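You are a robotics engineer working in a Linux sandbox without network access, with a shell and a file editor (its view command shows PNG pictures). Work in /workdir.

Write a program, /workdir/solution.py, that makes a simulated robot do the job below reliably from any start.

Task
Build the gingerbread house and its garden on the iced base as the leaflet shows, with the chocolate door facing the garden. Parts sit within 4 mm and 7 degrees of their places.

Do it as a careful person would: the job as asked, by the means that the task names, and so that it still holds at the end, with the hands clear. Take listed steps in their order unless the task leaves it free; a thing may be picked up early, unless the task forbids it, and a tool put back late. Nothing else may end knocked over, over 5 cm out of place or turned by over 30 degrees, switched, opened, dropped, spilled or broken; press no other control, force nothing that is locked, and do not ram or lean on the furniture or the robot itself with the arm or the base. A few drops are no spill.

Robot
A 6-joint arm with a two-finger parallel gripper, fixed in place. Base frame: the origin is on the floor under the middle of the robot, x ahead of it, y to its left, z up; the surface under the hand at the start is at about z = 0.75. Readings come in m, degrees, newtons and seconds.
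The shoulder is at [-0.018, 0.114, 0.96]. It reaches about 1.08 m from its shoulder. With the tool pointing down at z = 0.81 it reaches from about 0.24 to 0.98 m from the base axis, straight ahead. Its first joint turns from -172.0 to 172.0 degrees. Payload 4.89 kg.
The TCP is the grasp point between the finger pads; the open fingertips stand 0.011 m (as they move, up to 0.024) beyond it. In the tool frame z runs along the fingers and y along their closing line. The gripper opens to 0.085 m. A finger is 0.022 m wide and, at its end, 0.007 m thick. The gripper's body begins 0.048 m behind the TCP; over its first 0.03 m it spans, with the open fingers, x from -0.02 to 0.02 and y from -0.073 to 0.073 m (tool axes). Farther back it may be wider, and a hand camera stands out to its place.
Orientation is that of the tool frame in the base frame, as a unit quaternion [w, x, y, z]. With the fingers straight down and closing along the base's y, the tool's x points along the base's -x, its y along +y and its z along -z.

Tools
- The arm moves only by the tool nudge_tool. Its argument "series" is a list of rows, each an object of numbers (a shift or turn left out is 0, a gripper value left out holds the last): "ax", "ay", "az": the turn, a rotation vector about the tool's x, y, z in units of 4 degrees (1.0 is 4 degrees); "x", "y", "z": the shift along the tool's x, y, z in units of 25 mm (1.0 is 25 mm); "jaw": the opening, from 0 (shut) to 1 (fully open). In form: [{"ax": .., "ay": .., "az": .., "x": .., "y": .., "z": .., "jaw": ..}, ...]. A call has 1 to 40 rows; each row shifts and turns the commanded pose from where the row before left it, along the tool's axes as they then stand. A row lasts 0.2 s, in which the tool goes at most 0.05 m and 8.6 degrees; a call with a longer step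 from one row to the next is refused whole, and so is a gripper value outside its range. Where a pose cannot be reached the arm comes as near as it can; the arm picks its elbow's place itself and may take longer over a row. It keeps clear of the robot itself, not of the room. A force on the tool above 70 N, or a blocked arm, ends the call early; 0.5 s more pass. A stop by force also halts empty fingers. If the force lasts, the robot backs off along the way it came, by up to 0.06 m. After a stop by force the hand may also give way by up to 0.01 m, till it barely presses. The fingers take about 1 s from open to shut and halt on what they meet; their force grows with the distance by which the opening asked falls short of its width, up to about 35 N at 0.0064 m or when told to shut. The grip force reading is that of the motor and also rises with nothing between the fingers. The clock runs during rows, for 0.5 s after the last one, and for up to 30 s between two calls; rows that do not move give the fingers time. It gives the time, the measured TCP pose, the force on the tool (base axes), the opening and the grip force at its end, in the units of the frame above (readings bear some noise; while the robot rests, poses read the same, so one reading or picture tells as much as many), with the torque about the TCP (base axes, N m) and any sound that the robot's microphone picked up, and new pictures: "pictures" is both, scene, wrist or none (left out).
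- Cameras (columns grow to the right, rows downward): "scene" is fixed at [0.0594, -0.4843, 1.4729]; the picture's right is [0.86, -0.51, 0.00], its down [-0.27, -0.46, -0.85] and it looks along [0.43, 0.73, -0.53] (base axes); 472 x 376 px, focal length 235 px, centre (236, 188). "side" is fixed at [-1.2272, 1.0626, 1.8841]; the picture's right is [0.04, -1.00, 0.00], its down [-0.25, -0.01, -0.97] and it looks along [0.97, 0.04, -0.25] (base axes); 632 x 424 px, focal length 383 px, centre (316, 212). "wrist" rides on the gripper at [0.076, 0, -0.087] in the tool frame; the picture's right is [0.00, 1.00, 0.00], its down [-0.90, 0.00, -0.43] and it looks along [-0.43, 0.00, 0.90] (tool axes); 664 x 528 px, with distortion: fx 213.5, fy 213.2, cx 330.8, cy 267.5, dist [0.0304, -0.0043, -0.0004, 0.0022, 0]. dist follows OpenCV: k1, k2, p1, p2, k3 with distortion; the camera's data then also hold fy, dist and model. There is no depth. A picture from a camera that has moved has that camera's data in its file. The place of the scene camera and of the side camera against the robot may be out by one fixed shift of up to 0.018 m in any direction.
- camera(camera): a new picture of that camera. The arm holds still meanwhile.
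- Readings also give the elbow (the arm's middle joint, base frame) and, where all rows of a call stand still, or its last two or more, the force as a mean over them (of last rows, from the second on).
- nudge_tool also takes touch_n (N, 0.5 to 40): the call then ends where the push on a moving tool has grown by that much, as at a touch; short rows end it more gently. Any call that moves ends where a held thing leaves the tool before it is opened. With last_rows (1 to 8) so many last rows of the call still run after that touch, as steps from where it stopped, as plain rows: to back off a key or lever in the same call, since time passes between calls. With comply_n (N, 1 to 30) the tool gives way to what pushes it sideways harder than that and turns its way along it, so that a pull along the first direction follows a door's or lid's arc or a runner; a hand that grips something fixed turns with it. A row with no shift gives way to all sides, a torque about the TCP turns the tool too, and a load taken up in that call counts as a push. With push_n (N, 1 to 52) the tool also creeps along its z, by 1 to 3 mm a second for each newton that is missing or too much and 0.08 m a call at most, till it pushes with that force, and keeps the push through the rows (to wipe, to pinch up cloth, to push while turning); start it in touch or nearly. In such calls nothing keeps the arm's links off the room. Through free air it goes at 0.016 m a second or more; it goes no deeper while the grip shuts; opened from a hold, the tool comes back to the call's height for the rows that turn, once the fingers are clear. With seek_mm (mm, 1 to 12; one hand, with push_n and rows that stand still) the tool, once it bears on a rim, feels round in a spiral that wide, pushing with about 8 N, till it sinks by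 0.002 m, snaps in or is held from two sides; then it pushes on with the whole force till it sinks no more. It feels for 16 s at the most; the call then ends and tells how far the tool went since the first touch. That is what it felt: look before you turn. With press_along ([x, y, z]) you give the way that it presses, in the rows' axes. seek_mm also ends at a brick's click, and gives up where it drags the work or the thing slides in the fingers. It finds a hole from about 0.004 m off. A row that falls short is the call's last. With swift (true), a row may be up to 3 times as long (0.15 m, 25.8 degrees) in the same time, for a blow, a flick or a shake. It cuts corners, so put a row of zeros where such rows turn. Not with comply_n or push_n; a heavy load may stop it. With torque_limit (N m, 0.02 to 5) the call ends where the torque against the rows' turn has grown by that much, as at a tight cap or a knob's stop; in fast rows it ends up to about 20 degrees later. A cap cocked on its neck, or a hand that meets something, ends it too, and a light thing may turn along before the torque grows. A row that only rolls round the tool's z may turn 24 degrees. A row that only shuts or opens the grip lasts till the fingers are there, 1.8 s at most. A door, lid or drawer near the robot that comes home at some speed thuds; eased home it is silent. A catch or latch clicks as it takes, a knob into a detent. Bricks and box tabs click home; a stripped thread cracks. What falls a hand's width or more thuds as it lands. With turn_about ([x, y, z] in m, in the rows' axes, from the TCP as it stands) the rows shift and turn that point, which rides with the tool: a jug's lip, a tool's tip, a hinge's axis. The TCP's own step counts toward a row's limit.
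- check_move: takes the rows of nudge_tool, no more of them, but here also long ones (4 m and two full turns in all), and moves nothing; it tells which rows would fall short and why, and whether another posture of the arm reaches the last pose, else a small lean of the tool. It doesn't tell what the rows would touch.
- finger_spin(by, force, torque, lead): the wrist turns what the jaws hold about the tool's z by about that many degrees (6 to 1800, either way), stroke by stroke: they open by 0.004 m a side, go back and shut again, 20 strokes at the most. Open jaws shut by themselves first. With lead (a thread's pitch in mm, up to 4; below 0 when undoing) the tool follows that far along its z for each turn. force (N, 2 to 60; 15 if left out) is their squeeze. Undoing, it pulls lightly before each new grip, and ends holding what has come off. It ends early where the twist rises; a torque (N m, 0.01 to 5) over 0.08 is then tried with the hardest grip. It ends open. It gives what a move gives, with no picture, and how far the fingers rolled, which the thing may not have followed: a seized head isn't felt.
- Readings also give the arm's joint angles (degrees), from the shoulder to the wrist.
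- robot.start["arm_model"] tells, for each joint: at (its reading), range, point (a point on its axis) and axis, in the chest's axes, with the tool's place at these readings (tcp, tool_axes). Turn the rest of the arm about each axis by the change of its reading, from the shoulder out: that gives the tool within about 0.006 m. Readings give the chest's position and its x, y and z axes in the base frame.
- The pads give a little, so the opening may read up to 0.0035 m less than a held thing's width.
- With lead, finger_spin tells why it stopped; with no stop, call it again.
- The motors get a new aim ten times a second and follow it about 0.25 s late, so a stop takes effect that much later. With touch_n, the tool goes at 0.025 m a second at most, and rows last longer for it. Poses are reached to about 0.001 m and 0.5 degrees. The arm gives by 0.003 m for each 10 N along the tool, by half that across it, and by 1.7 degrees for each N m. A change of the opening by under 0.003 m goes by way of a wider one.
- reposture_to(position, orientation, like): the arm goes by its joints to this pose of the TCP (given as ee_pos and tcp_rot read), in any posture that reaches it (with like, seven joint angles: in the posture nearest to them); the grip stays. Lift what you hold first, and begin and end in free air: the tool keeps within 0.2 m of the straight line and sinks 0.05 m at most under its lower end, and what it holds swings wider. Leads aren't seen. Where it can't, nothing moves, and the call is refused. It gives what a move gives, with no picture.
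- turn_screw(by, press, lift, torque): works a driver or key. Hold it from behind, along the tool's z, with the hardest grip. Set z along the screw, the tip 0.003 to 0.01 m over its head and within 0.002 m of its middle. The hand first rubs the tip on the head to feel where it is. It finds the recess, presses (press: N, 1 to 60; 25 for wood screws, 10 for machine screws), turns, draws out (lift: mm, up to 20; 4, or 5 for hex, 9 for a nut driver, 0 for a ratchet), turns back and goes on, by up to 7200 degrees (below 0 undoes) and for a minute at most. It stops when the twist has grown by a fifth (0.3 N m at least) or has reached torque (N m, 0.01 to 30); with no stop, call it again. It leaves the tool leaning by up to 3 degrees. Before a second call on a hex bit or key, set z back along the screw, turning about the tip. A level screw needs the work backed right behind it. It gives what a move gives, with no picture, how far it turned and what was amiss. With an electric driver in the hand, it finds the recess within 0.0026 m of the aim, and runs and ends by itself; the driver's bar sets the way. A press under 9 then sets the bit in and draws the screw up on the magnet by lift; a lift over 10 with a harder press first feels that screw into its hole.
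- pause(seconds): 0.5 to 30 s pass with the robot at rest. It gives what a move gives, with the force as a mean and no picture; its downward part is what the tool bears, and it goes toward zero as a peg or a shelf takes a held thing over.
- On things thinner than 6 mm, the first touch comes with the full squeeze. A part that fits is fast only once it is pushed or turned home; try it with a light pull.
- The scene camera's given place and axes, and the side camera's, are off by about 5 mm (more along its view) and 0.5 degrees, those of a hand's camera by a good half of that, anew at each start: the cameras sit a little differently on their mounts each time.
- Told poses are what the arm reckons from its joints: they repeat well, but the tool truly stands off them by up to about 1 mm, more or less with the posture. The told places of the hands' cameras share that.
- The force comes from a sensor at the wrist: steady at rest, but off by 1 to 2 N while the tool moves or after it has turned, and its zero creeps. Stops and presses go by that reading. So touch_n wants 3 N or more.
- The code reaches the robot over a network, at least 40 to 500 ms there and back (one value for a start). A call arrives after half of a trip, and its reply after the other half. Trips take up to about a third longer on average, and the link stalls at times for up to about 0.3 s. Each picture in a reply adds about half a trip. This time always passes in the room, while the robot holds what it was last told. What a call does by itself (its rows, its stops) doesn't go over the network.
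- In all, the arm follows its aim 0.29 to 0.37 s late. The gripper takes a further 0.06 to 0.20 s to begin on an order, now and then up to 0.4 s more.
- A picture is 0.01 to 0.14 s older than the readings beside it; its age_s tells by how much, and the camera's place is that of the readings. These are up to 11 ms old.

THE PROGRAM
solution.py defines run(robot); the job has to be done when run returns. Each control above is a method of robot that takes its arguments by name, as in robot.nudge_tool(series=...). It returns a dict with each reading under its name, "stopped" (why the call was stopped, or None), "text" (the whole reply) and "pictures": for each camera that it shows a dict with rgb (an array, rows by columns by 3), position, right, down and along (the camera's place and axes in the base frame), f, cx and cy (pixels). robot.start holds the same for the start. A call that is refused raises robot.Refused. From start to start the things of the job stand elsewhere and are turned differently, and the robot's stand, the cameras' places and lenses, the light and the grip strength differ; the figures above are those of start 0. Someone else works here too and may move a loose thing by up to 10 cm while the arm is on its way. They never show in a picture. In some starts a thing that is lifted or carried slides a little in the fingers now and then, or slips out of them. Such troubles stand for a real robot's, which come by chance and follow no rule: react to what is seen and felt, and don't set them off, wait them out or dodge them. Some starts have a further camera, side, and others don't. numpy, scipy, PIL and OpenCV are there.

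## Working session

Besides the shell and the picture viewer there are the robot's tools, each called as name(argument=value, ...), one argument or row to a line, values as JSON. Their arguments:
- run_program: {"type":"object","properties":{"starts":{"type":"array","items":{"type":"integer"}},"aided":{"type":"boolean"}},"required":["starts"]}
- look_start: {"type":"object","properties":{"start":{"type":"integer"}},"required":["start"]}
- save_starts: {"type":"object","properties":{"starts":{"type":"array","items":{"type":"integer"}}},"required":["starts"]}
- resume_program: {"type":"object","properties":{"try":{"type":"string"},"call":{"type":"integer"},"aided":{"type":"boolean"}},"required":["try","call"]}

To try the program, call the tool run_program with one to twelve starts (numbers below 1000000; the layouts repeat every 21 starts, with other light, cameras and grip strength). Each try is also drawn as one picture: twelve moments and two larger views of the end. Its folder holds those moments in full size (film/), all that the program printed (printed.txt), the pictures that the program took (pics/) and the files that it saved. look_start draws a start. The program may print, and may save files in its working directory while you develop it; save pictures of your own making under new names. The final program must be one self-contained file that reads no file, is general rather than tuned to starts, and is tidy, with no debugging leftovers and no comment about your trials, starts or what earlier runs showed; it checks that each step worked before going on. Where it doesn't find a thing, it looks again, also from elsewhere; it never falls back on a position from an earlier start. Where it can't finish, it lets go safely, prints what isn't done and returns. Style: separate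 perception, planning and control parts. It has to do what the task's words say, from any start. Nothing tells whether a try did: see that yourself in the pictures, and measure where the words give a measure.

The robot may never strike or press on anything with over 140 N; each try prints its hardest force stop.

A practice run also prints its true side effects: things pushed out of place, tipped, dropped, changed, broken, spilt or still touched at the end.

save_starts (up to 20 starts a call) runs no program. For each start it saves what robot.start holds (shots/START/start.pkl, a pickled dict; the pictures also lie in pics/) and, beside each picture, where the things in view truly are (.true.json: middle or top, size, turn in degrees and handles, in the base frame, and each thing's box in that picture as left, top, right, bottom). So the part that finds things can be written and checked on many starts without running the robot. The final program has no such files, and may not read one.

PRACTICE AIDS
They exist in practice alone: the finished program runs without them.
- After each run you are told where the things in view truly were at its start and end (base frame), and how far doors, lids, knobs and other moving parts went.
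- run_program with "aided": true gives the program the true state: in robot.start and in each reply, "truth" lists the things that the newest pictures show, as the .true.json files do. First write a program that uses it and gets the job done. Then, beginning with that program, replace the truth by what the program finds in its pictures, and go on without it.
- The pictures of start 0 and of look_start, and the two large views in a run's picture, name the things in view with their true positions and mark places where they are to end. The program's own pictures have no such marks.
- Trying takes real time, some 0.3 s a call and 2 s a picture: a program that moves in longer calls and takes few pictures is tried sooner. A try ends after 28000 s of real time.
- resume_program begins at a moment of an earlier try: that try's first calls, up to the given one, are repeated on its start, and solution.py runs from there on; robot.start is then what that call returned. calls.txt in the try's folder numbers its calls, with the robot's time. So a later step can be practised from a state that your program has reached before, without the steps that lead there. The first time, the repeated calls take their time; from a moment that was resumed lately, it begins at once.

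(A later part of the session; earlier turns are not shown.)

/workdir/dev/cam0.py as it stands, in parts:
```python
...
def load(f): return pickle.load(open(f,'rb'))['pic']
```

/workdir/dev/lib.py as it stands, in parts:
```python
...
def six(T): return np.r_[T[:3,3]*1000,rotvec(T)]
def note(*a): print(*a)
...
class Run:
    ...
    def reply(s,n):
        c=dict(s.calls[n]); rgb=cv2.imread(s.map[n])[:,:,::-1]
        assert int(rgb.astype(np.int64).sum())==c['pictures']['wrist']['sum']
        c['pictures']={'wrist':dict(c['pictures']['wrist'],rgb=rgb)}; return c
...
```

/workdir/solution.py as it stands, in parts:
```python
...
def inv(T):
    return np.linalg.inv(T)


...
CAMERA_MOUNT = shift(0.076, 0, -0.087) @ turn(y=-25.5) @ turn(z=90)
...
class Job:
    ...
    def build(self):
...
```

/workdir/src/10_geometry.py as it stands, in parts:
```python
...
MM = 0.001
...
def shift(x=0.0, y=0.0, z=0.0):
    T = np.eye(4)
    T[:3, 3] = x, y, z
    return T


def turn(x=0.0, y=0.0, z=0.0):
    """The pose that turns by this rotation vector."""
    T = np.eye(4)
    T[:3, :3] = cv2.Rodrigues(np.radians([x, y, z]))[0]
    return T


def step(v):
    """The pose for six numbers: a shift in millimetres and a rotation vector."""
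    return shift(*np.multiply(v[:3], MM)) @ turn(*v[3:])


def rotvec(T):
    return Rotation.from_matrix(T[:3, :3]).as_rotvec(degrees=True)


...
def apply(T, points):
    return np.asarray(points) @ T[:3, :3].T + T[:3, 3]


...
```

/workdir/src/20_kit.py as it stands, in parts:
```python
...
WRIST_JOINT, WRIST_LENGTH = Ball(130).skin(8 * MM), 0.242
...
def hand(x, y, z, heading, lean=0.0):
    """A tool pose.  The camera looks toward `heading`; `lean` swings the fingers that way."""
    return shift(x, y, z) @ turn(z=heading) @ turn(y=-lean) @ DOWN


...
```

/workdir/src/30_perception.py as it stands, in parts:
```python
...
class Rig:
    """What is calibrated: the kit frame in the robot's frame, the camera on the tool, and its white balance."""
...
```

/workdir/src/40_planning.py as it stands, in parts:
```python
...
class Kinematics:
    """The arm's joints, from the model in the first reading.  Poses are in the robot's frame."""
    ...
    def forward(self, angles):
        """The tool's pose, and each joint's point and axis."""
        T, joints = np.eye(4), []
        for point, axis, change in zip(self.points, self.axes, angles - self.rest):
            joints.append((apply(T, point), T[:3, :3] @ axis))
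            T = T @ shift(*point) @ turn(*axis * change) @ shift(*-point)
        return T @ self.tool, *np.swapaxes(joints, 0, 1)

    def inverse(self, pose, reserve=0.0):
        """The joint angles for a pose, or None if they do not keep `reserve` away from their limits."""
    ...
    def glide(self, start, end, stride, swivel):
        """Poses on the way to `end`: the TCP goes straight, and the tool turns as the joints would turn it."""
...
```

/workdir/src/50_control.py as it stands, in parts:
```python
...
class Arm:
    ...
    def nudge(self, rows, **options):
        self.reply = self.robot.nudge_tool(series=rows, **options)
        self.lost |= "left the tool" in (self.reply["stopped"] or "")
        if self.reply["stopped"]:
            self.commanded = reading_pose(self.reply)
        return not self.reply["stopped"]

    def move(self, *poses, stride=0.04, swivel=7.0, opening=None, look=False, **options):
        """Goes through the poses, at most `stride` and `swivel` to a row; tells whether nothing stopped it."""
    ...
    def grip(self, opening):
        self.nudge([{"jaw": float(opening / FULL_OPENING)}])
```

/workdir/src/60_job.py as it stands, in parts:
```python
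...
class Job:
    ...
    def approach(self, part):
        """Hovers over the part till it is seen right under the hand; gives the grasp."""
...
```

View /tmp/a.png

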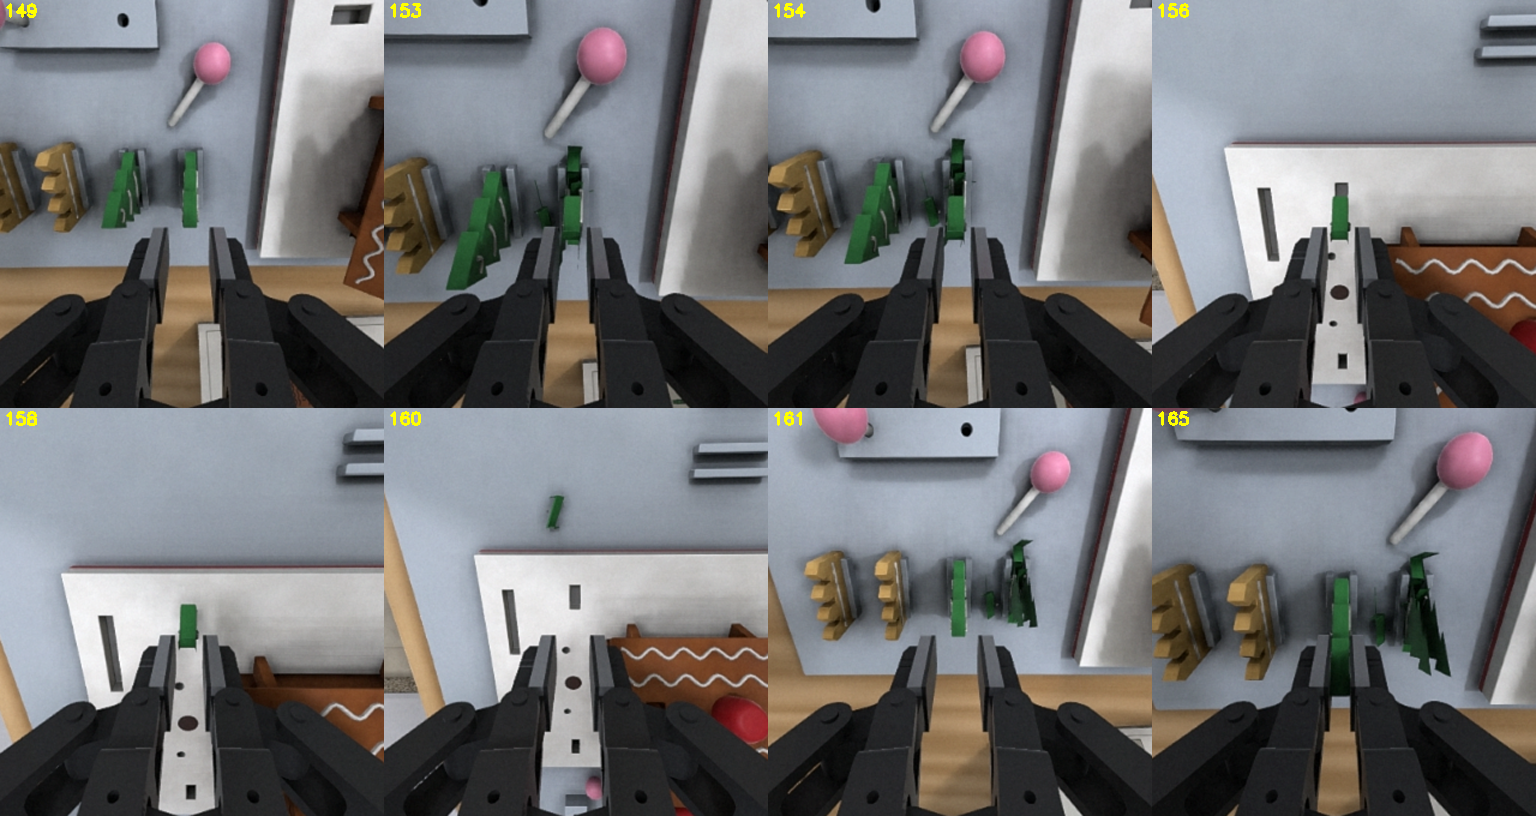

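```bash
cd /workdir; cat > dev/build.sh <<'E'
#!/bin/bash
# build.sh            debug build;  build.sh final;  build.sh exp FILE (FILE redefines run)
cd /workdir/src
if [ "$1" = final ]; then cat [1-8]*.py | grep -v '^ *note(' > ../solution.py
elif [ "$1" = exp ]; then cat [1-8]*.py $2 9*.py > ../solution.py
else cat [1-9]*.py > ../solution.py; fi
python3 -m py_compile ../solution.py
E
cat > /tmp/t.py <<'E'
from lib import *
for s in (0,1):
    r=Run(15,s); print(s, list(np.round(six(r.kit),3)), list(np.round(six(inv(CAMERA_MOUNT)@r.rig.mount),3)), r.rig.gain)
d=pickle.load(open('/workdir/shots/0/start.pkl','rb')); print(d['arm_model']); print(d['text'][:1500])
E
cd dev && python3 - < /tmp/t.py; grep -n -h 'n1 \|nudge1 ' ../runs/008_start0/log.txt | cut -c1-120 | head -40; grep -n -A3 "===== tree" ../runs/015_start1/log.txt | head -0; awk '/===== tree/{f=1} f' ../runs/015_start1/log.txt | grep ' n1 '
```

```text
0 [np.float64(569.212), np.float64(222.471), np.float64(775.604), np.float64(0.0), np.float64(0.0), np.float64(-45.06)] [np.float64(2.412), np.float64(1.035), np.float64(6.777), np.float64(0.134), np.float64(-0.035), np.float64(0.096)] [ 1.18  1.16  1.19]
1 [np.float64(640.329), np.float64(364.649), np.float64(776.123), np.float64(0.0), np.float64(0.0), np.float64(-45.083)] [np.float64(-0.618), np.float64(0.486), np.float64(-3.703), np.float64(0.129), np.float64(0.219), np.float64(-0.12)] [ 1.04  1.03  1.07]
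{'at': [34.34, 11.44, 0.0, 90.19, 101.63, 90.0, 34.35], 'range': [[-170.0, 170.0], [-95.0, 112.0], [0.0, 0.0], [2.0, 164.0], [-66.0, 273.0], [-170.0, 170.0], [-175.0, 175.0]], 'point': [[0.06, 0.0, 0.0], [-0.0179, 0.1139, 0.0], [-0.0179, 0.1139, 0.0], [0.1257, 0.0533, 0.4166], [0.4427, 0.27, 0.3375], [0.371, 0.3748, 0.3375], [0.4536, 0.4312, 0.2375]], 'axis': [[0.0, 0.0, 1.0], [-0.5642, 0.8257, 0.0], [0.0, 0.0, 0.0], [-0.5642, 0.8257, 0.0], [0.5642, -0.8257, 0.0], [-0.8257, -0.5642, 0.0], [0.0, 0.0, -1.0]], 'slides': [False, False, False, False, False, False, False], 'tcp': [0.4536, 0.4312, 0.0955], 'tool_axes': [[-1.0, 0.0002, 0.0], [0.0002, 1.0, 0.0], [0.0, 0.0, -1.0]]}
time: 0.0
ee_pos: [0.4536, 0.4313, 1.0555]
tcp_rot: [0.0, 0.0, 1.0, 0.0]
wrist_force: [0.0, 0.0, 0.0]
wrist_torque: [0.0, 0.0, 0.0]
width: 0.0853
gripper_force: 0.1
joint angles: [34.3, 11.4, 0.0, 90.2, 101.6, 90.0, 34.4]
elbow: [0.1261, 0.0531, 1.377]
chest position: [0.0, -0.0, 0.96]
chest axes: [[1.0, 0.0, 0.0], [0.0, 1.0, 0.0], [0.0, 0.0, 1.0]]
11:  #8 t27.9 nudge1 [ 179.52   54.93   58.57] h90 F[-0.4, -0.7, 0.7] w0.0084 g0.1  mean force: [-0.54, -0.66, 0.85]
12:  #9 t29.3 nudge1 [ 179.52   54.93   58.57] h90 F[-0.7, -0.7, 0.9] w0.0155 g0.0  mean force: [-0.54, -0.66, 0.78]
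13:  #10 t30.9 nudge1 [ 179.52   54.93   58.57] h90 F[-0.5, -0.6, 0.5] w0.008 g2.9  mean force: [-0.6, -0.63, 0.73]
14:  #11 t32.2 nudge1 [ 179.45   55.00   58.67] h90 F[-0.7, -0.6, 0.8] w0.0147 g0.0  mean force: [-0.62, -0.61, 0.7]
15:  #12 t33.6 nudge1 [ 179.45   55.00   58.67] h90 F[-0.6, -0.6, 0.9] w0.008 g6.8  mean force: [-0.57, -0.69, 0.79]
16:  #13 t35.3 nudge1 [ 179.45   55.00   58.67] h90 F[-0.7, -0.7, 0.9] w0.0147 g0.1  mean force: [-0.6, -0.68, 0.77]
17:  #14 t36.9 nudge1 [ 179.45   55.00   58.67] h90 F[-0.7, -0.7, 0.5] w0.008 g7.5  mean force: [-0.66, -0.67, 0.81]
18:  #15 t38.2 nudge1 [ 179.45   55.00   58.67] h90 F[-0.5, -0.5, 0.7] w0.0147 g0.0  mean force: [-0.64, -0.69, 0.83]
19:  #16 t40.4 nudge1 [ 179.45   55.00   58.57] h90 F[-0.7, -0.4, 0.6] w0.0105 g20.4  mean force: [-0.58, -0.55, 0.74] h
20:  #17 t42.4 nudge1 [ 179.45   55.00   58.67] h90 F[-0.6, -0.7, 0.5] w0.0145 g0.1  mean force: [-0.6, -0.54, 0.66]
23:  #20 t49.1 nudge1 [ 274.34   55.42   31.77] h90 F[-0.4, -0.3, 1.2] w0.008 g3.0  mean force: [-0.56, -0.44, 1.09]
24:  #21 t50.4 nudge1 [ 274.20   55.42   31.77] h90 F[-0.5, -0.4, 0.8] w0.0147 g0.0  mean force: [-0.49, -0.4, 0.98]
25:  #22 t51.8 nudge1 [ 274.27   55.49   31.77] h90 F[-0.3, -0.5, 1.2] w0.008 g6.8  mean force: [-0.41, -0.38, 0.99]
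26:  #23 t53.2 nudge1 [ 274.20   55.42   31.77] h90 F[-0.6, -0.5, 1.1] w0.0147 g0.0  mean force: [-0.52, -0.4, 1.01]
27:  #24 t55.2 nudge1 [ 274.20   55.42   31.57] h90 F[-0.3, -0.4, 1.1] w0.0111 g21.5  mean force: [-0.45, -0.47, 1.01] h
28:  #25 t56.8 nudge1 [ 274.48   55.42   31.97] h90 F[0.0, -1.0, 2.3] w0.0151 g0.4  mean force: [-0.25, -0.87, 1.59]
31:  #28 t63.0 nudge1 [279.65 -50.15  49.97] h90 F[-0.7, -0.2, 1.1] w0.0235 g0.3  mean force: [-0.53, -0.36, 1.24]
33:  #30 t69.2 nudge1 [279.65 -50.15  49.97] h90 F[-0.3, -0.3, 1.1] w0.0313 g0.1 PIC mean force: [-0.36, -0.29, 1.1]
34:  #31 t70.8 nudge1 [279.65 -50.15  49.97] h90 F[-0.3, -0.2, 0.9] w0.0235 g0.7  mean force: [-0.41, -0.24, 0.98]
36:  #33 t76.9 nudge1 [279.65 -50.15  49.97] h90 F[-0.2, -0.6, 0.9] w0.0315 g0.1 PIC mean force: [-0.34, -0.35, 1.02]
37:  #34 t78.5 nudge1 [279.65 -50.15  49.97] h90 F[-0.4, -0.6, 1.2] w0.0229 g0.5  mean force: [-0.28, -0.35, 1.0]
39:  #36 t84.6 nudge1 [279.65 -50.15  50.07] h90 F[-0.4, -0.3, 0.6] w0.0309 g0.0 PIC mean force: [-0.34, -0.4, 0.79]
40:  #37 t86.4 nudge1 [279.65 -50.15  50.07] h90 F[-0.3, -0.5, 1.0] w0.0225 g0.6  mean force: [-0.25, -0.42, 0.92]
42:  #39 t92.5 nudge1 [279.65 -50.15  50.07] h90 F[-0.3, -0.7, 0.7] w0.0309 g0.1 PIC mean force: [-0.25, -0.54, 0.76]
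43:  #40 t95.0 nudge1 [279.58 -50.07  50.47] h90 F[-0.5, -0.6, 0.8] w0.0212 g0.0  mean force: [-0.39, -0.31, 0.95] stopp
45:  #42 t101.2 nudge1 [279.58 -50.07  50.47] h90 F[-0.6, -0.2, 0.8] w0.0313 g0.1 PIC mean force: [-0.56, -0.22, 0.73]
46:  #43 t102.9 nudge1 [279.58 -50.07  50.47] h90 F[-0.6, -0.3, 0.9] w0.0212 g0.1  mean force: [-0.53, -0.24, 0.79]
48:  #45 t109.0 nudge1 [279.58 -50.07  50.47] h90 F[-0.5, -0.2, 0.8] w0.0313 g0.1 PIC mean force: [-0.72, -0.32, 0.72]
49:  #46 t110.7 nudge1 [279.58 -50.07  50.47] h90 F[-0.6, 0.0, 0.8] w0.0204 g0.1  mean force: [-0.6, -0.24, 0.77]
51:  #48 t116.9 nudge1 [279.58 -50.07  50.47] h90 F[-0.7, -0.1, 0.6] w0.0313 g0.0 PIC mean force: [-0.64, -0.25, 0.77]
52:  #49 t118.7 nudge1 [279.51 -49.86  50.57] h90 F[-0.5, -0.3, 0.8] w0.0185 g2.9  mean force: [-0.62, -0.27, 0.87]
54:  #51 t124.8 nudge1 [279.51 -49.86  50.57] h90 F[-0.3, -0.4, 0.5] w0.0309 g0.2 PIC mean force: [-0.41, -0.47, 0.81]
55:  #52 t126.8 nudge1 [279.51 -49.86  50.67] h90 F[-0.5, -0.1, 0.9] w0.0189 g2.1  mean force: [-0.55, -0.39, 0.87]
57:  #54 t133.1 nudge1 [279.51 -49.86  50.67] h90 F[-0.4, -0.5, 0.7] w0.0315 g0.2 PIC mean force: [-0.44, -0.47, 0.79]
60:  #57 t141.7 nudge1 [-195.65 -111.00   18.17] h90 F[-0.4, -0.8, 1.3] w0.0229 g1.5  mean force: [-0.51, -0.63, 1.29]
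62:  #59 t147.9 nudge1 [-195.65 -111.00   18.07] h90 F[-0.7, -0.5, 1.1] w0.0283 g0.1 PIC mean force: [-0.56, -0.54, 1.16
63:  #60 t149.4 nudge1 [-195.65 -111.00   18.17] h90 F[-0.7, -0.5, 0.9] w0.0221 g4.3  mean force: [-0.71, -0.42, 1.09]
65:  #62 t155.6 nudge1 [-195.65 -111.00   18.17] h90 F[-0.8, -0.4, 0.8] w0.0288 g0.0 PIC mean force: [-0.84, -0.42, 0.92
66:  #63 t157.1 nudge1 [-195.65 -111.00   18.17] h90 F[-0.8, -0.3, 1.1] w0.0216 g6.0  mean force: [-0.9, -0.38, 0.93]
68:  #65 t163.3 nudge1 [-195.65 -111.00   17.67] h90 F[-0.9, -0.4, 0.8] w0.0292 g0.0 PIC mean force: [-0.85, -0.39, 1.11
  #156 t414.2 n1 [ 179.97   53.95   58.58] h90 l0 F[0.1, 0.9, 0.3] w0.008 g3.4 
  #165 t437.5 n1 [-86.04 -49.82  65.48] h0 l0 F[-0.4, 0.4, -0.1] w0.0155 g0.1 
  #170 t452.7 n1 [ 225.01   54.93   58.28] h90 l0 F[-0.2, -0.1, 0.4] w0.008 g5.7 
  #181 t478.5 n1 [ 85.43 -49.78  64.98] h-180 l0 F[-1.0, -0.7, 0.0] w0.0155 g0.1 
```

```bash
cd /workdir; cat > /tmp/e1.py <<'E'

def run(robot):
    job = Job(robot); arm = job.arm
    arm.rig = Rig(step([569.212, 222.471, 775.604, 0, 0, -45.06]), CAMERA_MOUNT @ step([2.412, 1.035, 6.777, .134, -.035, .096]), np.array([1.18, 1.16, 1.19]))
    K = arm.kinematics
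    # self collision probes
    rng = np.random.default_rng(1); out = []
    while len(out) < 150:
        az, r = rng.uniform(-20, 70), rng.uniform(0.2, 0.55)
        T = hand(*apply(turn(z=az), [r, 0, rng.uniform(0.77, 0.95)]), rng.uniform(0, 360), rng.choice([0, -30, -50, 35]))
        a = K.inverse(T, 3)
        if a is None or a[2] < 125: continue
        path = [arm.commanded] + K.glide(arm.commanded, T, 0.15, 25)
        steps = [inv(p) @ q for p, q in pairwise(path)]
        rows = [dict(zip(("x", "y", "z", "ax", "ay", "az"), map(float, np.r_[d[:3, 3] / 0.025, rotvec(d) / 4]))) for d in steps]
        try:
            o = robot._r.check_move(series=rows)
        except robot.Refused as e:
            note('refused', e); continue
        out.append((T, a, len(rows), o['text']))
    _pk.dump(out, open('probe.pkl', 'wb'))
    for part, plan in ((job.parts[7], 'direct'), (job.parts[8], 'ramp'), (job.parts[11], 'near'), (job.parts[12], 'direct')):
        grasp = job.approach(part)
        arm.move(shift(z=38 * MM) @ grasp); arm.move(grasp, stride=0.005, touch_n=4)
        for ask in (7.4, 7.2, 7.0, 6.8, 6.6, 6.4, 6.2):
            res = []
            for k in range(6):
                t = arm.reply['time']
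                if plan == 'direct':
                    rows = [20, ask]
                elif plan == 'near':
                    rows = [14, 10.6, ask]
                else:
                    rows = [16, *np.linspace(12, ask, 8)]
                arm.nudge([{"jaw": float(w / 85)} for w in rows])
                res.append((arm.reply['gripper_force'], round(arm.reply['width'] * 1000, 1), round(arm.reply['time'] - t, 1)))
                if 'crash' in arm.reply['text']: break
            note(part.kind.name, plan, ask, res)
            if 'crash' in arm.reply['text']:
                note('BROKE'); break
        arm.grip(0.02); arm.move(shift(z=0.06) @ grasp)
E
dev/build.sh exp /tmp/e1.py
```

```text
(no output)
```

run_program(
  starts=[0],
)

```text
start 0: the program crashed; ended at 166 s after 191 calls; force stops 0; side effects: house tree0 broken; house tree1 broken; picture: runs/016_start0/film.png
truly, at the start (base frame, m): gingerbread wall middle [0.481, 0.389, 0.794], turned -135.0 degrees; door gable middle [0.413, 0.457, 0.808], turned -135.0 degrees; roof panel middle [0.354, 0.283, 0.772], turned 135.0 degrees; biscuit tree middle [0.735, 0.134, 0.799], turned -135.0 degrees; biscuit fence middle [0.803, 0.067, 0.78], turned -135.0 degrees; cake pop middle [0.686, 0.091, 0.766], turned -84.0 degrees; gingerbread wall middle [0.449, 0.421, 0.794], turned -135.0 degrees; plain gable middle [0.378, 0.491, 0.808], turned -135.0 degrees; roof panel middle [0.265, 0.371, 0.772], turned 135.0 degrees; biscuit tree middle [0.767, 0.103, 0.799], turned -135.0 degrees; biscuit fence middle [0.834, 0.035, 0.78], turned -135.0 degrees; cake pop middle [0.732, -0.011, 0.791], turned 135.0 degrees; candy stick middle [0.654, -0.046, 0.77], turned 45.0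 degrees; iced base middle [0.569, 0.223, 0.767], turned -45.0 degrees; gingerbread leaflet middle [0.763, 0.476, 0.883], turned -41.0 degrees; grey pastry board middle [0.555, 0.209, 0.761], turned -45.0 degrees
truly, at the end (base frame, m): gingerbread wall middle [0.481, 0.389, 0.794], turned -135.0 degrees; door gable middle [0.413, 0.457, 0.808], turned -135.0 degrees; roof panel middle [0.354, 0.283, 0.772], turned 135.0 degrees; biscuit tree middle [-14.213, 2.051, -59.959], turned -135.0 degrees; biscuit fence middle [0.803, 0.067, 0.78], turned -135.0 degrees; cake pop middle [0.686, 0.09, 0.766], turned -84.0 degrees; gingerbread wall middle [0.449, 0.421, 0.794], turned -135.0 degrees; plain gable middle [0.378, 0.491, 0.808], turned -135.0 degrees; roof panel middle [0.265, 0.371, 0.772], turned 135.0 degrees; biscuit tree middle [-18.455, 6.293, -59.959], turned -135.0 degrees; biscuit fence middle [0.834, 0.035, 0.78], turned -135.0 degrees; cake pop middle [0.732, -0.011, 0.791], turned 135.0 degrees; candy stick middle [0.654, -0.046, 0.77], turned 45.0 degrees; iced base middle [0.569, 0.223, 0.767], turned -45.0 degrees; grey pastry board middle [0.555, 0.209, 0.761], turned -45.0 degrees; gingerbread leaflet middle [0.763, 0.476, 0.883], turned -41.0 degrees
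Traceback (most recent call last):
  File "solution.py", line 1329, in run
    try: _run(spy)
         ~~~~^^^^^
  File "solution.py", line 1272, in run
    grasp = job.approach(part)
  File "solution.py", line 1143, in approach
    raise Trouble("there is no room to grip it")
<run_path>.Trouble: there is no room to grip it
```

```bash
cd /workdir; grep -v '^  #' runs/016_start0/log.txt | cut -c1-200 | head -30; cat > /tmp/t.py <<'E'
from lib import *
out=pickle.load(open('/workdir/runs/016_start0/probe.pkl','rb'))
d=pickle.load(open('/workdir/shots/0/start.pkl','rb')); K=Kinematics(d)
print(out[0][3][:600])
rows=[]
for T,a,n,txt in out:
    _,P,_=K.forward(a)
    bad='body' in txt or 'itself' in txt
    w=apply(T,[0,0,-WRIST_LENGTH])
    rows.append((a[2],bad,np.hypot(*(P[3]-[0.06,0,0])[:2]),P[3][2],np.hypot(*(w-[0.06,0,0])[:2]),w[2],np.hypot(*(T[:3,3]-[0.06,0,0])[:2]),'short' in txt))
rows=np.array(rows,float); rows=rows[np.argsort(rows[:,0])]
print(rows[rows[:,1]>0][:40]); print(rows[(rows[:,1]==0)][-25:]); print(len(rows),rows[:,1].sum(),rows[:,-1].sum())
E
cd dev && python3 - < /tmp/t.py
```

```text
fit tree [179.91  54.85 -18.07   0.05  -0.03  89.63] [-0.15  0.09 -0.07  0.01 -0.05 -0.37] 0.699 opening 0.02
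tree direct 7.4 [(4.2, 8.0, 1.6), (1.1, 8.0, 2.0), (1.1, 8.0, 2.2), (0.1, 8.0, 2.3), (0.0, 8.0, 2.2), (3.2, 8.0, 1.7)]
tree direct 7.2 [(3.3, 8.0, 1.8), (0.5, 8.0, 2.1), (2.0, 8.0, 1.7), (0.1, 8.0, 1.8), (4.4, 8.0, 1.7), (1.2, 8.0, 2.0)]
tree direct 7.0 [(29.6, 14.7, 2.6)]
BROKE
fit tree [224.97  54.96 -18.09   0.06  -0.00  90.09] [-0.04  0.03 -0.09  0.04 -0.04  0.09] 0.818 opening 0.02
tree ramp 7.4 [(0.1, 22.9, 4.1), (0.2, 8.4, 3.3), (3.0, 8.0, 4.2), (1.3, 8.0, 4.1), (0.1, 8.0, 3.5), (2.3, 8.0, 4.0)]
tree ramp 7.2 [(4.8, 8.0, 4.2), (1.9, 8.0, 3.9), (0.1, 8.4, 3.4), (0.0, 8.0, 4.0), (0.0, 8.8, 3.3), (0.1, 8.8, 3.6)]
tree ramp 7.0 [(5.6, 8.0, 4.0), (4.7, 8.0, 3.6), (1.4, 8.0, 3.3), (0.0, 8.0, 3.2), (5.7, 8.0, 3.7), (13.9, 10.1, 3.8)]
BROKE
Traceback (most recent call last):
  File "solution.py", line 1329, in run
    try: _run(spy)
         ~~~~^^^^^
  File "solution.py", line 1272, in run
    grasp = job.approach(part)
  File "solution.py", line 1143, in approach
    raise Trouble("there is no room to grip it")
<run_path>.Trouble: there is no room to grip it

real time 191.865 cpu 5.741 3.13.15 (main, Aug  5 2026, 12:25:43) [GCC 15.3.0]
every row is in reach
[[ 140.47    1.00    0.13    1.20    0.26    1.16    0.22    1.00]
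 [ 146.19    1.00    0.14    1.15    0.27    1.10    0.25    1.00]
 [ 147.08    1.00    0.15    1.14    0.29    1.14    0.29    1.00]
 [ 147.42    1.00    0.03    1.19    0.19    1.19    0.19    1.00]
 [ 148.69    1.00    0.13    1.14    0.26    1.16    0.26    1.00]
 [ 148.71    1.00    0.08    1.17    0.22    1.17    0.22    1.00]
 [ 148.78    1.00    0.07    1.17    0.14    1.16    0.25    1.00]
 [ 150.88    1.00    0.03    1.17    0.18    1.13    0.23    1.00]
 [ 151.47    1.00    0.04    1.16    0.19    1.16    0.19    1.00]
 [ 152.04    1.00    0.04    1.16    0.19    1.16    0.19    1.00]
 [ 153.20    1.00    0.12    1.11    0.25    1.15    0.37    1.00]
 [ 154.76    1.00    0.14    1.08    0.27    1.07    0.21    1.00]
 [ 156.18    1.00    0.09    1.10    0.24    1.10    0.24    1.00]
 [ 157.73    1.00    0.01    1.12    0.17    1.12    0.17    1.00]
 [ 158.06    1.00    0.06    1.11    0.19    1.03    0.21    1.00]
 [ 158.53    1.00    0.08    1.10    0.21    1.05    0.25    1.00]
 [ 159.33    1.00    0.14    1.00    0.26    0.94    0.30    1.00]
 [ 159.58    1.00    0.01    1.11    0.16    1.13    0.30    1.00]
 [ 159.68    1.00    0.12    1.04    0.26    1.04    0.26    1.00]
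 [ 159.86    1.00    0.08    1.08    0.23    1.08    0.23    1.00]
 [ 160.00    1.00    0.07    1.09    0.22    1.09    0.22    1.00]
 [ 160.07    1.00    0.06    1.09    0.20    1.14    0.26    1.00]
 [ 160.21    1.00    0.03    1.10    0.15    1.08    0.25    1.00]
 [ 160.34    1.00    0.13    1.02    0.26    1.06    0.38    1.00]
 [ 160.81    1.00    0.09    1.06    0.24    1.06    0.24    1.00]]
[[ 149.74    0.00    0.16    1.11    0.29    1.11    0.29    0.00]
 [ 149.86    0.00    0.15    1.11    0.28    1.11    0.28    0.00]
 [ 149.91    0.00    0.19    1.06    0.31    1.09    0.36    0.00]
 [ 150.92    0.00    0.21    0.96    0.32    1.02    0.46    0.00]
 [ 151.03    0.00    0.20    1.01    0.32    0.97    0.38    0.00]
 [ 151.09    0.00    0.18    1.07    0.31    1.09    0.44    0.00]
 [ 151.49    0.00    0.19    1.02    0.31    1.07    0.38    0.00]
 [ 152.10    0.00    0.19    1.01    0.31    1.05    0.43    0.00]
 [ 152.81    0.00    0.12    1.11    0.26    1.14    0.37    0.00]
 [ 153.33    0.00    0.16    1.07    0.29    1.07    0.29    0.00]
 [ 153.37    0.00    0.19    0.95    0.31    0.99    0.37    0.00]
 [ 153.59    0.00    0.10    1.12    0.24    1.12    0.24    0.00]
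 [ 153.74    0.00    0.16    1.06    0.29    1.08    0.40    0.00]
 [ 153.97    0.00    0.17    1.04    0.29    1.01    0.19    0.00]
 [ 154.13    0.00    0.18    0.93    0.29    0.99    0.47    0.00]
 [ 154.60    0.00    0.10    1.12    0.24    1.12    0.24    0.00]
 [ 154.67    0.00    0.06    1.13    0.21    1.13    0.21    0.00]
 [ 155.79    0.00    0.17    0.98    0.30    1.01    0.41    0.00]
 [ 156.24    0.00    0.11    1.10    0.24    1.13    0.37    0.00]
 [ 156.73    0.00    0.10    1.10    0.24    1.11    0.23    0.00]
 [ 157.29    0.00    0.14    1.05    0.26    1.10    0.32    0.00]
 [ 157.48    0.00    0.16    0.98    0.29    1.01    0.41    0.00]
 [ 158.09    0.00    0.05    1.11    0.19    1.15    0.24    0.00]
 [ 158.44    0.00    0.15    0.92    0.27    0.96    0.32    0.00]
 [ 159.24    0.00    0.15    0.97    0.27    1.02    0.39    0.00]]
150 25.0 25.0
```

```bash
cd /workdir; grep -h ' n1 ' runs/015_start*/log.txt | awk '{print $(NF-1),$NF}' | tr '\n' ';'; cat > /tmp/e1.py <<'E'

def run(robot):
    job = Job(robot); arm = job.arm
    arm.rig = Rig(step([569.212, 222.471, 775.604, 0, 0, -45.06]), CAMERA_MOUNT @ step([2.412, 1.035, 6.777, .134, -.035, .096]), np.array([1.18, 1.16, 1.19]))
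    J = lambda w, **k: {"jaw": float(w / 85), **k}
    def series(tag, pre, rows, n):
        res = []
        for k in range(n):
            arm.nudge([J(pre)]); w0 = arm.opening; t = arm.reply['time']
            arm.nudge(rows)
            res.append(f"{w0*1000:.1f}>{arm.opening*1000:.1f}/{arm.reply['gripper_force']}/{arm.reply['time']-t:.1f}")
            if 'crash' in arm.reply['text']: res.append('BROKE'); break
        note(tag, pre, ' '.join(res))
    part = job.parts[0]
    grasp = job.approach(part)
    series('air', 20, [J(7)], 14)
    series('air', 11, [J(7)], 14)
    arm.grip(0.02)
    arm.move(shift(z=38 * MM) @ grasp); arm.move(grasp, stride=0.005, touch_n=4)
    series('wall', 20, [J(7)], 24)
    series('wall', 11, [J(7)], 24)
    series('wall moving', 11, [J(7, x=0.004), {'x': -0.004}, {}, {}], 16)
    series('wall', 11, [J(7.6)], 16)
    series('wall', 11, [J(6.2)], 16)
    arm.grip(0.02); arm.move(shift(z=0.06) @ grasp)
E
dev/build.sh exp /tmp/e1.py
```

```text
w0.0076 g11.9;w0.016 g0.1;w0.0067 g26.6;w0.016 g0.1;w0.0067 g25.9;w0.016 g0.2;w0.0063 g26.0;w0.016 g0.0;w0.0216 g8.6;w0.03 g0.1;w0.0216 g8.9;w0.03 g0.0;w0.012 g4.2;w0.0195 g0.1;heard: crash;w0.016 g0.1;w0.008 g5.0;w0.0155 g0.0;w0.0229 g0.7;w0.0319 g0.0;w0.0073 g22.7;w0.0165 g0.1;w0.0067 g19.8;w0.016 g0.1;w0.0073 g21.8;w0.0165 g0.2;w0.0073 g20.4;w0.0165 g0.2;w0.0215 g6.3;w0.0305 g0.0;w0.0215 g7.3;w0.0305 g0.0;w0.012 g12.0;w0.0205 g0.2;w0.008 g3.4;w0.0155 g0.1;w0.008 g5.7;w0.0155 g0.1;
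```

run_program(
  starts=[0],
)

```text
start 0: the program ran to its end; ended at 414 s after 254 calls; force stops 0; side effects: none; picture: runs/017_start0/film.png
truly, at the start (base frame, m): gingerbread wall middle [0.481, 0.389, 0.794], turned -135.0 degrees; door gable middle [0.413, 0.457, 0.808], turned -135.0 degrees; roof panel middle [0.354, 0.283, 0.772], turned 135.0 degrees; biscuit tree middle [0.735, 0.134, 0.799], turned -135.0 degrees; biscuit fence middle [0.803, 0.067, 0.78], turned -135.0 degrees; cake pop middle [0.686, 0.091, 0.766], turned -84.0 degrees; gingerbread wall middle [0.449, 0.421, 0.794], turned -135.0 degrees; plain gable middle [0.378, 0.491, 0.808], turned -135.0 degrees; roof panel middle [0.265, 0.371, 0.772], turned 135.0 degrees; biscuit tree middle [0.767, 0.103, 0.799], turned -135.0 degrees; biscuit fence middle [0.834, 0.035, 0.78], turned -135.0 degrees; cake pop middle [0.732, -0.011, 0.791], turned 135.0 degrees; candy stick middle [0.654, -0.046, 0.77], turned 45.0 degrees; iced base middle [0.569, 0.223, 0.767], turned -45.0 degrees; gingerbread leaflet middle [0.763, 0.476, 0.883], turned -41.0 degrees; grey pastry board middle [0.555, 0.209, 0.761], turned -45.0 degrees
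truly, at the end (base frame, m): gingerbread wall middle [0.481, 0.389, 0.794], turned -135.0 degrees; door gable middle [0.413, 0.457, 0.808], turned -135.0 degrees; roof panel middle [0.354, 0.283, 0.772], turned 135.0 degrees; biscuit tree middle [0.735, 0.134, 0.799], turned -135.0 degrees; biscuit fence middle [0.803, 0.067, 0.78], turned -135.0 degrees; cake pop middle [0.686, 0.09, 0.766], turned -84.0 degrees; gingerbread wall middle [0.449, 0.421, 0.794], turned -135.0 degrees; plain gable middle [0.378, 0.491, 0.808], turned -135.0 degrees; roof panel middle [0.265, 0.371, 0.772], turned 135.0 degrees; biscuit tree middle [0.767, 0.103, 0.799], turned -135.0 degrees; biscuit fence middle [0.834, 0.035, 0.78], turned -135.0 degrees; cake pop middle [0.732, -0.011, 0.791], turned 135.0 degrees; candy stick middle [0.654, -0.046, 0.77], turned 45.0 degrees; iced base middle [0.569, 0.223, 0.767], turned -45.0 degrees; grey pastry board middle [0.555, 0.209, 0.761], turned -45.0 degrees; gingerbread leaflet middle [0.763, 0.476, 0.883], turned -41.0 degrees
```

```bash
cd /workdir; grep -v '^  #' runs/017_start0/log.txt
```

```text
fit wall [-179.98   55.49  -18.26   -0.12   -0.04   89.98] [ 0.49 -0.02 -0.26 -0.10  0.05 -0.02] 0.901 opening 0.02
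air 20 20.4>6.3/0.0/1.4 19.5>7.1/0.0/1.6 19.9>6.3/0.1/1.6 20.4>6.3/0.0/1.6 19.5>7.1/0.0/1.6 20.4>6.3/0.0/1.6 19.5>7.1/0.1/1.6 19.9>6.3/0.0/1.6 20.4>6.7/0.1/1.5 19.9>8.0/0.1/1.3 19.9>7.6/0.1/1.3 19.5>7.6/0.0/1.3 19.5>7.1/0.0/1.3 20.4>6.3/0.0/1.6
air 11 10.5>6.3/0.0/1.9 11.1>6.7/0.1/1.4 10.7>6.3/0.0/1.8 10.5>7.1/0.0/1.8 11.1>6.7/0.0/1.3 10.7>6.1/0.0/1.9 10.7>6.1/0.0/1.8 10.7>6.3/0.1/2.0 11.1>7.1/0.1/2.0 11.1>6.3/0.1/1.4 10.5>7.6/0.1/1.8 11.5>6.7/0.0/1.3 10.7>6.1/0.1/1.8 11.1>6.3/0.1/1.4
wall 20 20.4>7.6/3.4/1.6 19.5>8.0/2.0/1.4 19.5>8.0/1.0/1.4 19.9>8.0/1.0/1.4 19.9>7.1/23.3/1.3 20.4>7.6/2.0/1.7 19.5>7.6/1.8/1.3 19.5>8.0/1.3/1.4 19.5>8.0/0.8/1.6 19.5>8.0/0.5/1.3 19.9>8.0/0.1/1.5 19.9>8.0/0.5/1.6 19.9>8.0/0.5/1.6 19.9>8.0/0.6/1.3 19.9>8.0/0.5/1.6 19.9>8.0/0.6/1.6 19.9>8.0/0.6/1.4 19.9>8.0/0.4/1.4 19.9>8.0/0.2/1.6 19.9>8.0/0.1/1.6 19.9>8.0/0.5/1.5 19.9>8.0/0.0/1.5 19.9>8.0/0.8/1.7 19.9>8.0/0.7/1.5
wall 11 10.7>8.0/0.1/1.8 10.7>7.6/3.9/1.8 11.1>7.6/2.9/1.4 10.5>7.6/1.0/1.7 10.7>8.0/0.5/1.8 10.7>7.6/4.2/1.8 11.1>7.6/2.0/1.3 10.5>7.6/3.1/1.8 10.5>7.6/4.9/1.8 11.1>7.6/2.9/1.3 10.5>7.6/3.4/1.8 11.5>7.6/2.0/1.3 10.5>7.6/1.5/1.8 10.7>8.0/1.5/1.8 10.7>7.6/2.6/1.8 10.5>7.6/1.3/2.1 10.7>8.0/0.6/1.7 10.7>7.6/2.1/1.8 10.5>7.6/1.2/1.8 10.7>8.0/0.5/1.5 10.7>8.0/0.1/1.8 10.7>7.6/3.7/1.8 11.5>7.6/2.3/1.3 10.5>7.6/1.3/1.8
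wall moving 11 10.7>8.0/0.8/1.8 10.7>8.0/0.1/1.8 10.7>8.0/0.1/1.8 10.7>7.6/2.5/2.1 10.7>7.6/0.7/1.8 10.7>7.6/3.3/1.8 10.5>7.6/0.7/1.7 10.7>7.6/2.4/1.8 10.5>7.6/3.7/1.8 11.1>7.6/2.2/2.0 10.5>7.6/3.4/1.8 10.5>7.6/2.4/1.7 10.7>8.0/1.0/1.8 10.7>8.0/0.9/1.8 10.7>8.0/0.0/1.7 10.7>8.0/0.4/1.8
wall 11 10.7>7.6/2.7/1.8 10.5>7.6/1.8/1.8 10.7>7.6/1.4/1.8 10.7>8.0/0.7/1.8 10.7>8.0/0.4/1.8 10.7>8.0/0.1/1.9 10.7>8.0/0.1/1.7 11.1>8.4/0.1/1.9 11.1>7.6/1.9/1.7 10.5>8.0/1.0/1.8 10.7>8.0/0.9/1.9 10.7>8.0/0.0/1.8 10.7>7.6/1.7/1.8 10.5>7.6/1.2/1.8 10.7>7.6/1.4/1.8 10.7>8.4/0.0/1.8
wall 11 10.5>7.6/5.8/1.9 11.1>7.1/24.3/1.5 11.1>7.1/25.4/1.3 11.1>7.1/24.8/1.6 11.1>7.1/25.1/1.4 11.1>7.1/25.0/1.4 11.1>7.1/25.3/1.5 11.1>7.1/25.0/1.5 11.1>7.1/25.6/1.4 11.1>7.1/25.4/1.6 11.1>7.1/25.1/1.4 11.1>7.1/25.1/1.4 11.1>7.1/24.7/1.6 11.1>7.1/25.8/1.4 11.1>6.7/25.9/1.5 11.1>6.7/25.7/1.3
real time 466.267 cpu 2.628 3.13.15 (main, Aug  5 2026, 12:25:43) [GCC 15.3.0]
```

```bash
cd /workdir; python3 - <<'E'
s=open('/tmp/e1.py').read()
a=s.index("    series('air', 20"); 
s=s[:a]+'''    for pre, ask, n in ((11, 6.2, 6), (11, 5.5, 3), (11, 4.5, 3), (15, 6.2, 5), (25, 20.2, 6), (12, 7.4, 8), (13, 7.4, 8)):
        series(f'air {ask}', pre, [J(ask)], n)
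    arm.grip(0.02)
    arm.move(shift(z=38 * MM) @ grasp); arm.move(grasp, stride=0.005, touch_n=4)
    for ask in (7.0, 6.6, 6.2):
        for pre in (11.6, 12.2, 13, 14, 16, 18):
            series(f'wall {ask}', pre, [J(ask)], 5)
    arm.grip(0.02); arm.move(shift(z=0.06) @ grasp)
'''
open('/tmp/e1.py','w').write(s)
E
dev/build.sh exp /tmp/e1.py
```

```text
(no output)
```

run_program(
  starts=[0],
)

```text
start 0: the program ran to its end; ended at 384 s after 264 calls; force stops 0; side effects: none; picture: runs/018_start0/film.png
truly, at the start (base frame, m): gingerbread wall middle [0.481, 0.389, 0.794], turned -135.0 degrees; door gable middle [0.413, 0.457, 0.808], turned -135.0 degrees; roof panel middle [0.354, 0.283, 0.772], turned 135.0 degrees; biscuit tree middle [0.735, 0.134, 0.799], turned -135.0 degrees; biscuit fence middle [0.803, 0.067, 0.78], turned -135.0 degrees; cake pop middle [0.686, 0.091, 0.766], turned -84.0 degrees; gingerbread wall middle [0.449, 0.421, 0.794], turned -135.0 degrees; plain gable middle [0.378, 0.491, 0.808], turned -135.0 degrees; roof panel middle [0.265, 0.371, 0.772], turned 135.0 degrees; biscuit tree middle [0.767, 0.103, 0.799], turned -135.0 degrees; biscuit fence middle [0.834, 0.035, 0.78], turned -135.0 degrees; cake pop middle [0.732, -0.011, 0.791], turned 135.0 degrees; candy stick middle [0.654, -0.046, 0.77], turned 45.0 degrees; iced base middle [0.569, 0.223, 0.767], turned -45.0 degrees; gingerbread leaflet middle [0.763, 0.476, 0.883], turned -41.0 degrees; grey pastry board middle [0.555, 0.209, 0.761], turned -45.0 degrees
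truly, at the end (base frame, m): gingerbread wall middle [0.481, 0.389, 0.794], turned -135.0 degrees; door gable middle [0.413, 0.457, 0.808], turned -135.0 degrees; roof panel middle [0.354, 0.283, 0.772], turned 135.0 degrees; biscuit tree middle [0.735, 0.134, 0.799], turned -135.0 degrees; biscuit fence middle [0.803, 0.067, 0.78], turned -135.0 degrees; cake pop middle [0.686, 0.09, 0.766], turned -84.0 degrees; gingerbread wall middle [0.449, 0.421, 0.794], turned -135.0 degrees; plain gable middle [0.378, 0.491, 0.808], turned -135.0 degrees; roof panel middle [0.265, 0.371, 0.772], turned 135.0 degrees; biscuit tree middle [0.767, 0.103, 0.799], turned -135.0 degrees; biscuit fence middle [0.834, 0.035, 0.78], turned -135.0 degrees; cake pop middle [0.732, -0.011, 0.791], turned 135.0 degrees; candy stick middle [0.654, -0.046, 0.77], turned 45.0 degrees; iced base middle [0.569, 0.223, 0.767], turned -45.0 degrees; grey pastry board middle [0.555, 0.209, 0.761], turned -45.0 degrees; gingerbread leaflet middle [0.763, 0.476, 0.883], turned -41.0 degrees
```

```bash
cd /workdir; grep -v '^  #' runs/018_start0/log.txt
```

```text
fit wall [-180.05   55.58  -18.24   -0.09   -0.01   89.96] [ 0.58  0.05 -0.24 -0.06  0.05 -0.04] 0.919 opening 0.02
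air 6.2 11 11.1>6.3/0.2/1.4 10.5>6.3/0.2/1.6 11.1>6.7/0.0/1.4 10.7>6.1/0.0/1.6 10.7>5.7/0.0/1.3 10.7>5.7/0.0/1.4
air 5.5 11 10.5>5.3/0.2/1.4 11.1>6.3/0.0/1.4 11.5>4.8/0.1/1.3
air 4.5 11 10.7>4.0/0.0/1.3 10.7>4.0/0.2/1.4 10.7>4.4/0.0/2.0
air 6.2 15 15.1>6.7/0.0/1.3 14.7>5.7/0.1/1.4 14.5>7.1/0.1/1.3 14.7>6.1/0.0/1.6 15.1>6.3/0.0/1.6
air 20.2 25 25.2>20.8/0.1/2.0 24.8>20.8/0.0/1.3 24.8>20.8/0.1/1.6 24.8>20.8/0.1/1.4 24.8>20.8/0.1/2.0 24.8>20.8/0.1/1.4
air 7.4 12 11.5>7.6/0.0/2.0 11.5>7.6/0.0/1.3 11.5>7.1/0.1/1.1 12.0>8.4/0.1/1.3 12.4>7.1/0.0/1.8 12.4>6.7/0.1/1.3 11.5>7.6/0.0/1.3 11.5>7.1/0.0/1.3
air 7.4 13 12.8>8.0/0.1/1.3 13.2>8.4/0.0/1.3 13.2>7.1/0.2/1.6 13.2>6.3/0.1/1.4 13.7>6.7/0.1/1.4 12.8>7.6/0.0/1.3 12.8>7.6/0.1/1.3 12.4>7.1/0.1/1.3
wall 7.0 11.6 11.1>8.0/2.5/1.7 11.5>8.0/1.4/1.4 11.5>8.0/0.7/1.3 12.0>7.1/23.5/1.4 11.5>7.6/2.0/1.4
wall 7.0 12.2 12.4>7.6/1.7/1.4 12.8>8.0/0.6/1.4 11.5>8.0/0.5/1.4 11.5>8.0/0.5/1.4 12.0>8.0/0.3/1.3
wall 7.0 13 12.8>8.0/0.3/1.3 12.8>8.0/0.0/1.4 12.8>8.0/0.2/1.4 12.8>8.0/0.8/1.4 12.8>7.6/1.2/1.3
wall 7.0 14 13.7>8.0/0.9/1.4 13.7>8.0/0.6/1.3 14.1>8.0/0.8/1.3 14.1>8.0/0.1/1.4 14.1>8.0/0.5/1.4
wall 7.0 16 16.0>8.0/0.5/1.3 16.0>8.0/0.1/1.3 16.0>8.0/0.1/1.4 16.0>8.0/0.2/1.3 16.0>8.0/0.5/1.4
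wall 7.0 18 18.1>8.0/0.0/1.6 18.1>8.0/0.5/1.6 18.1>8.0/0.1/1.4 18.1>8.0/0.2/1.5 18.1>8.0/0.6/1.3
wall 6.6 11.6 12.0>7.6/5.4/1.4 11.1>7.6/3.3/1.4 11.5>7.1/23.9/1.4 11.1>7.6/1.9/1.3 11.5>7.1/24.0/1.6
wall 6.6 12.2 12.4>7.6/2.6/1.4 12.4>7.6/2.7/1.3 12.4>7.6/2.0/1.3 12.4>7.6/1.9/1.4 12.4>7.6/2.3/1.3
wall 6.6 13 13.7>7.6/1.3/1.6 13.7>7.6/1.6/1.3 12.4>7.6/1.4/1.4 12.4>7.6/1.6/1.4 12.4>7.6/1.9/1.4
wall 6.6 14 14.5>7.6/2.0/1.6 14.5>7.6/1.2/1.3 14.5>7.6/1.5/1.4 14.5>7.6/1.4/1.4 14.5>7.6/1.3/1.6
wall 6.6 16 15.5>7.1/24.0/1.6 16.4>7.6/2.8/1.4 16.4>7.1/24.7/1.8 16.4>7.6/2.8/1.4 16.4>7.6/2.1/1.3
wall 6.6 18 18.5>7.6/2.2/1.5 18.5>7.6/2.2/1.5 18.5>7.6/2.3/1.4 18.5>7.6/1.7/1.7 18.5>7.6/1.6/1.3
wall 6.2 11.6 11.5>7.1/24.9/1.6 11.1>7.1/25.4/1.4 11.1>7.1/25.4/1.6 11.1>7.1/25.6/1.5 11.1>7.1/25.5/1.4
wall 6.2 12.2 12.0>6.7/26.0/1.4 12.0>6.7/26.1/1.4 12.0>7.1/3.7/1.3 12.0>6.7/25.6/1.5 12.0>7.1/2.9/1.4
wall 6.2 13 13.2>6.7/25.3/1.4 13.2>6.7/25.7/1.5 13.2>7.1/2.8/1.3 13.2>6.7/26.0/1.4 13.2>6.7/26.5/1.4
wall 6.2 14 14.1>7.1/2.7/1.3 14.1>6.7/26.2/1.4 14.1>7.1/3.2/1.4 14.1>6.7/26.1/1.4 14.1>7.1/3.2/1.4
wall 6.2 16 16.0>6.7/25.6/1.3 16.0>7.1/3.0/1.3 16.0>6.7/26.2/1.5 16.0>7.1/3.3/1.3 16.0>6.7/25.9/1.6
wall 6.2 18 18.1>7.1/3.1/1.4 18.1>6.7/25.4/1.3 18.1>7.1/3.1/1.6 18.1>6.7/26.8/1.7 18.1>7.1/3.1/1.6
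real time 452.446 cpu 2.579 3.13.15 (main, Aug  5 2026, 12:25:43) [GCC 15.3.0]
```

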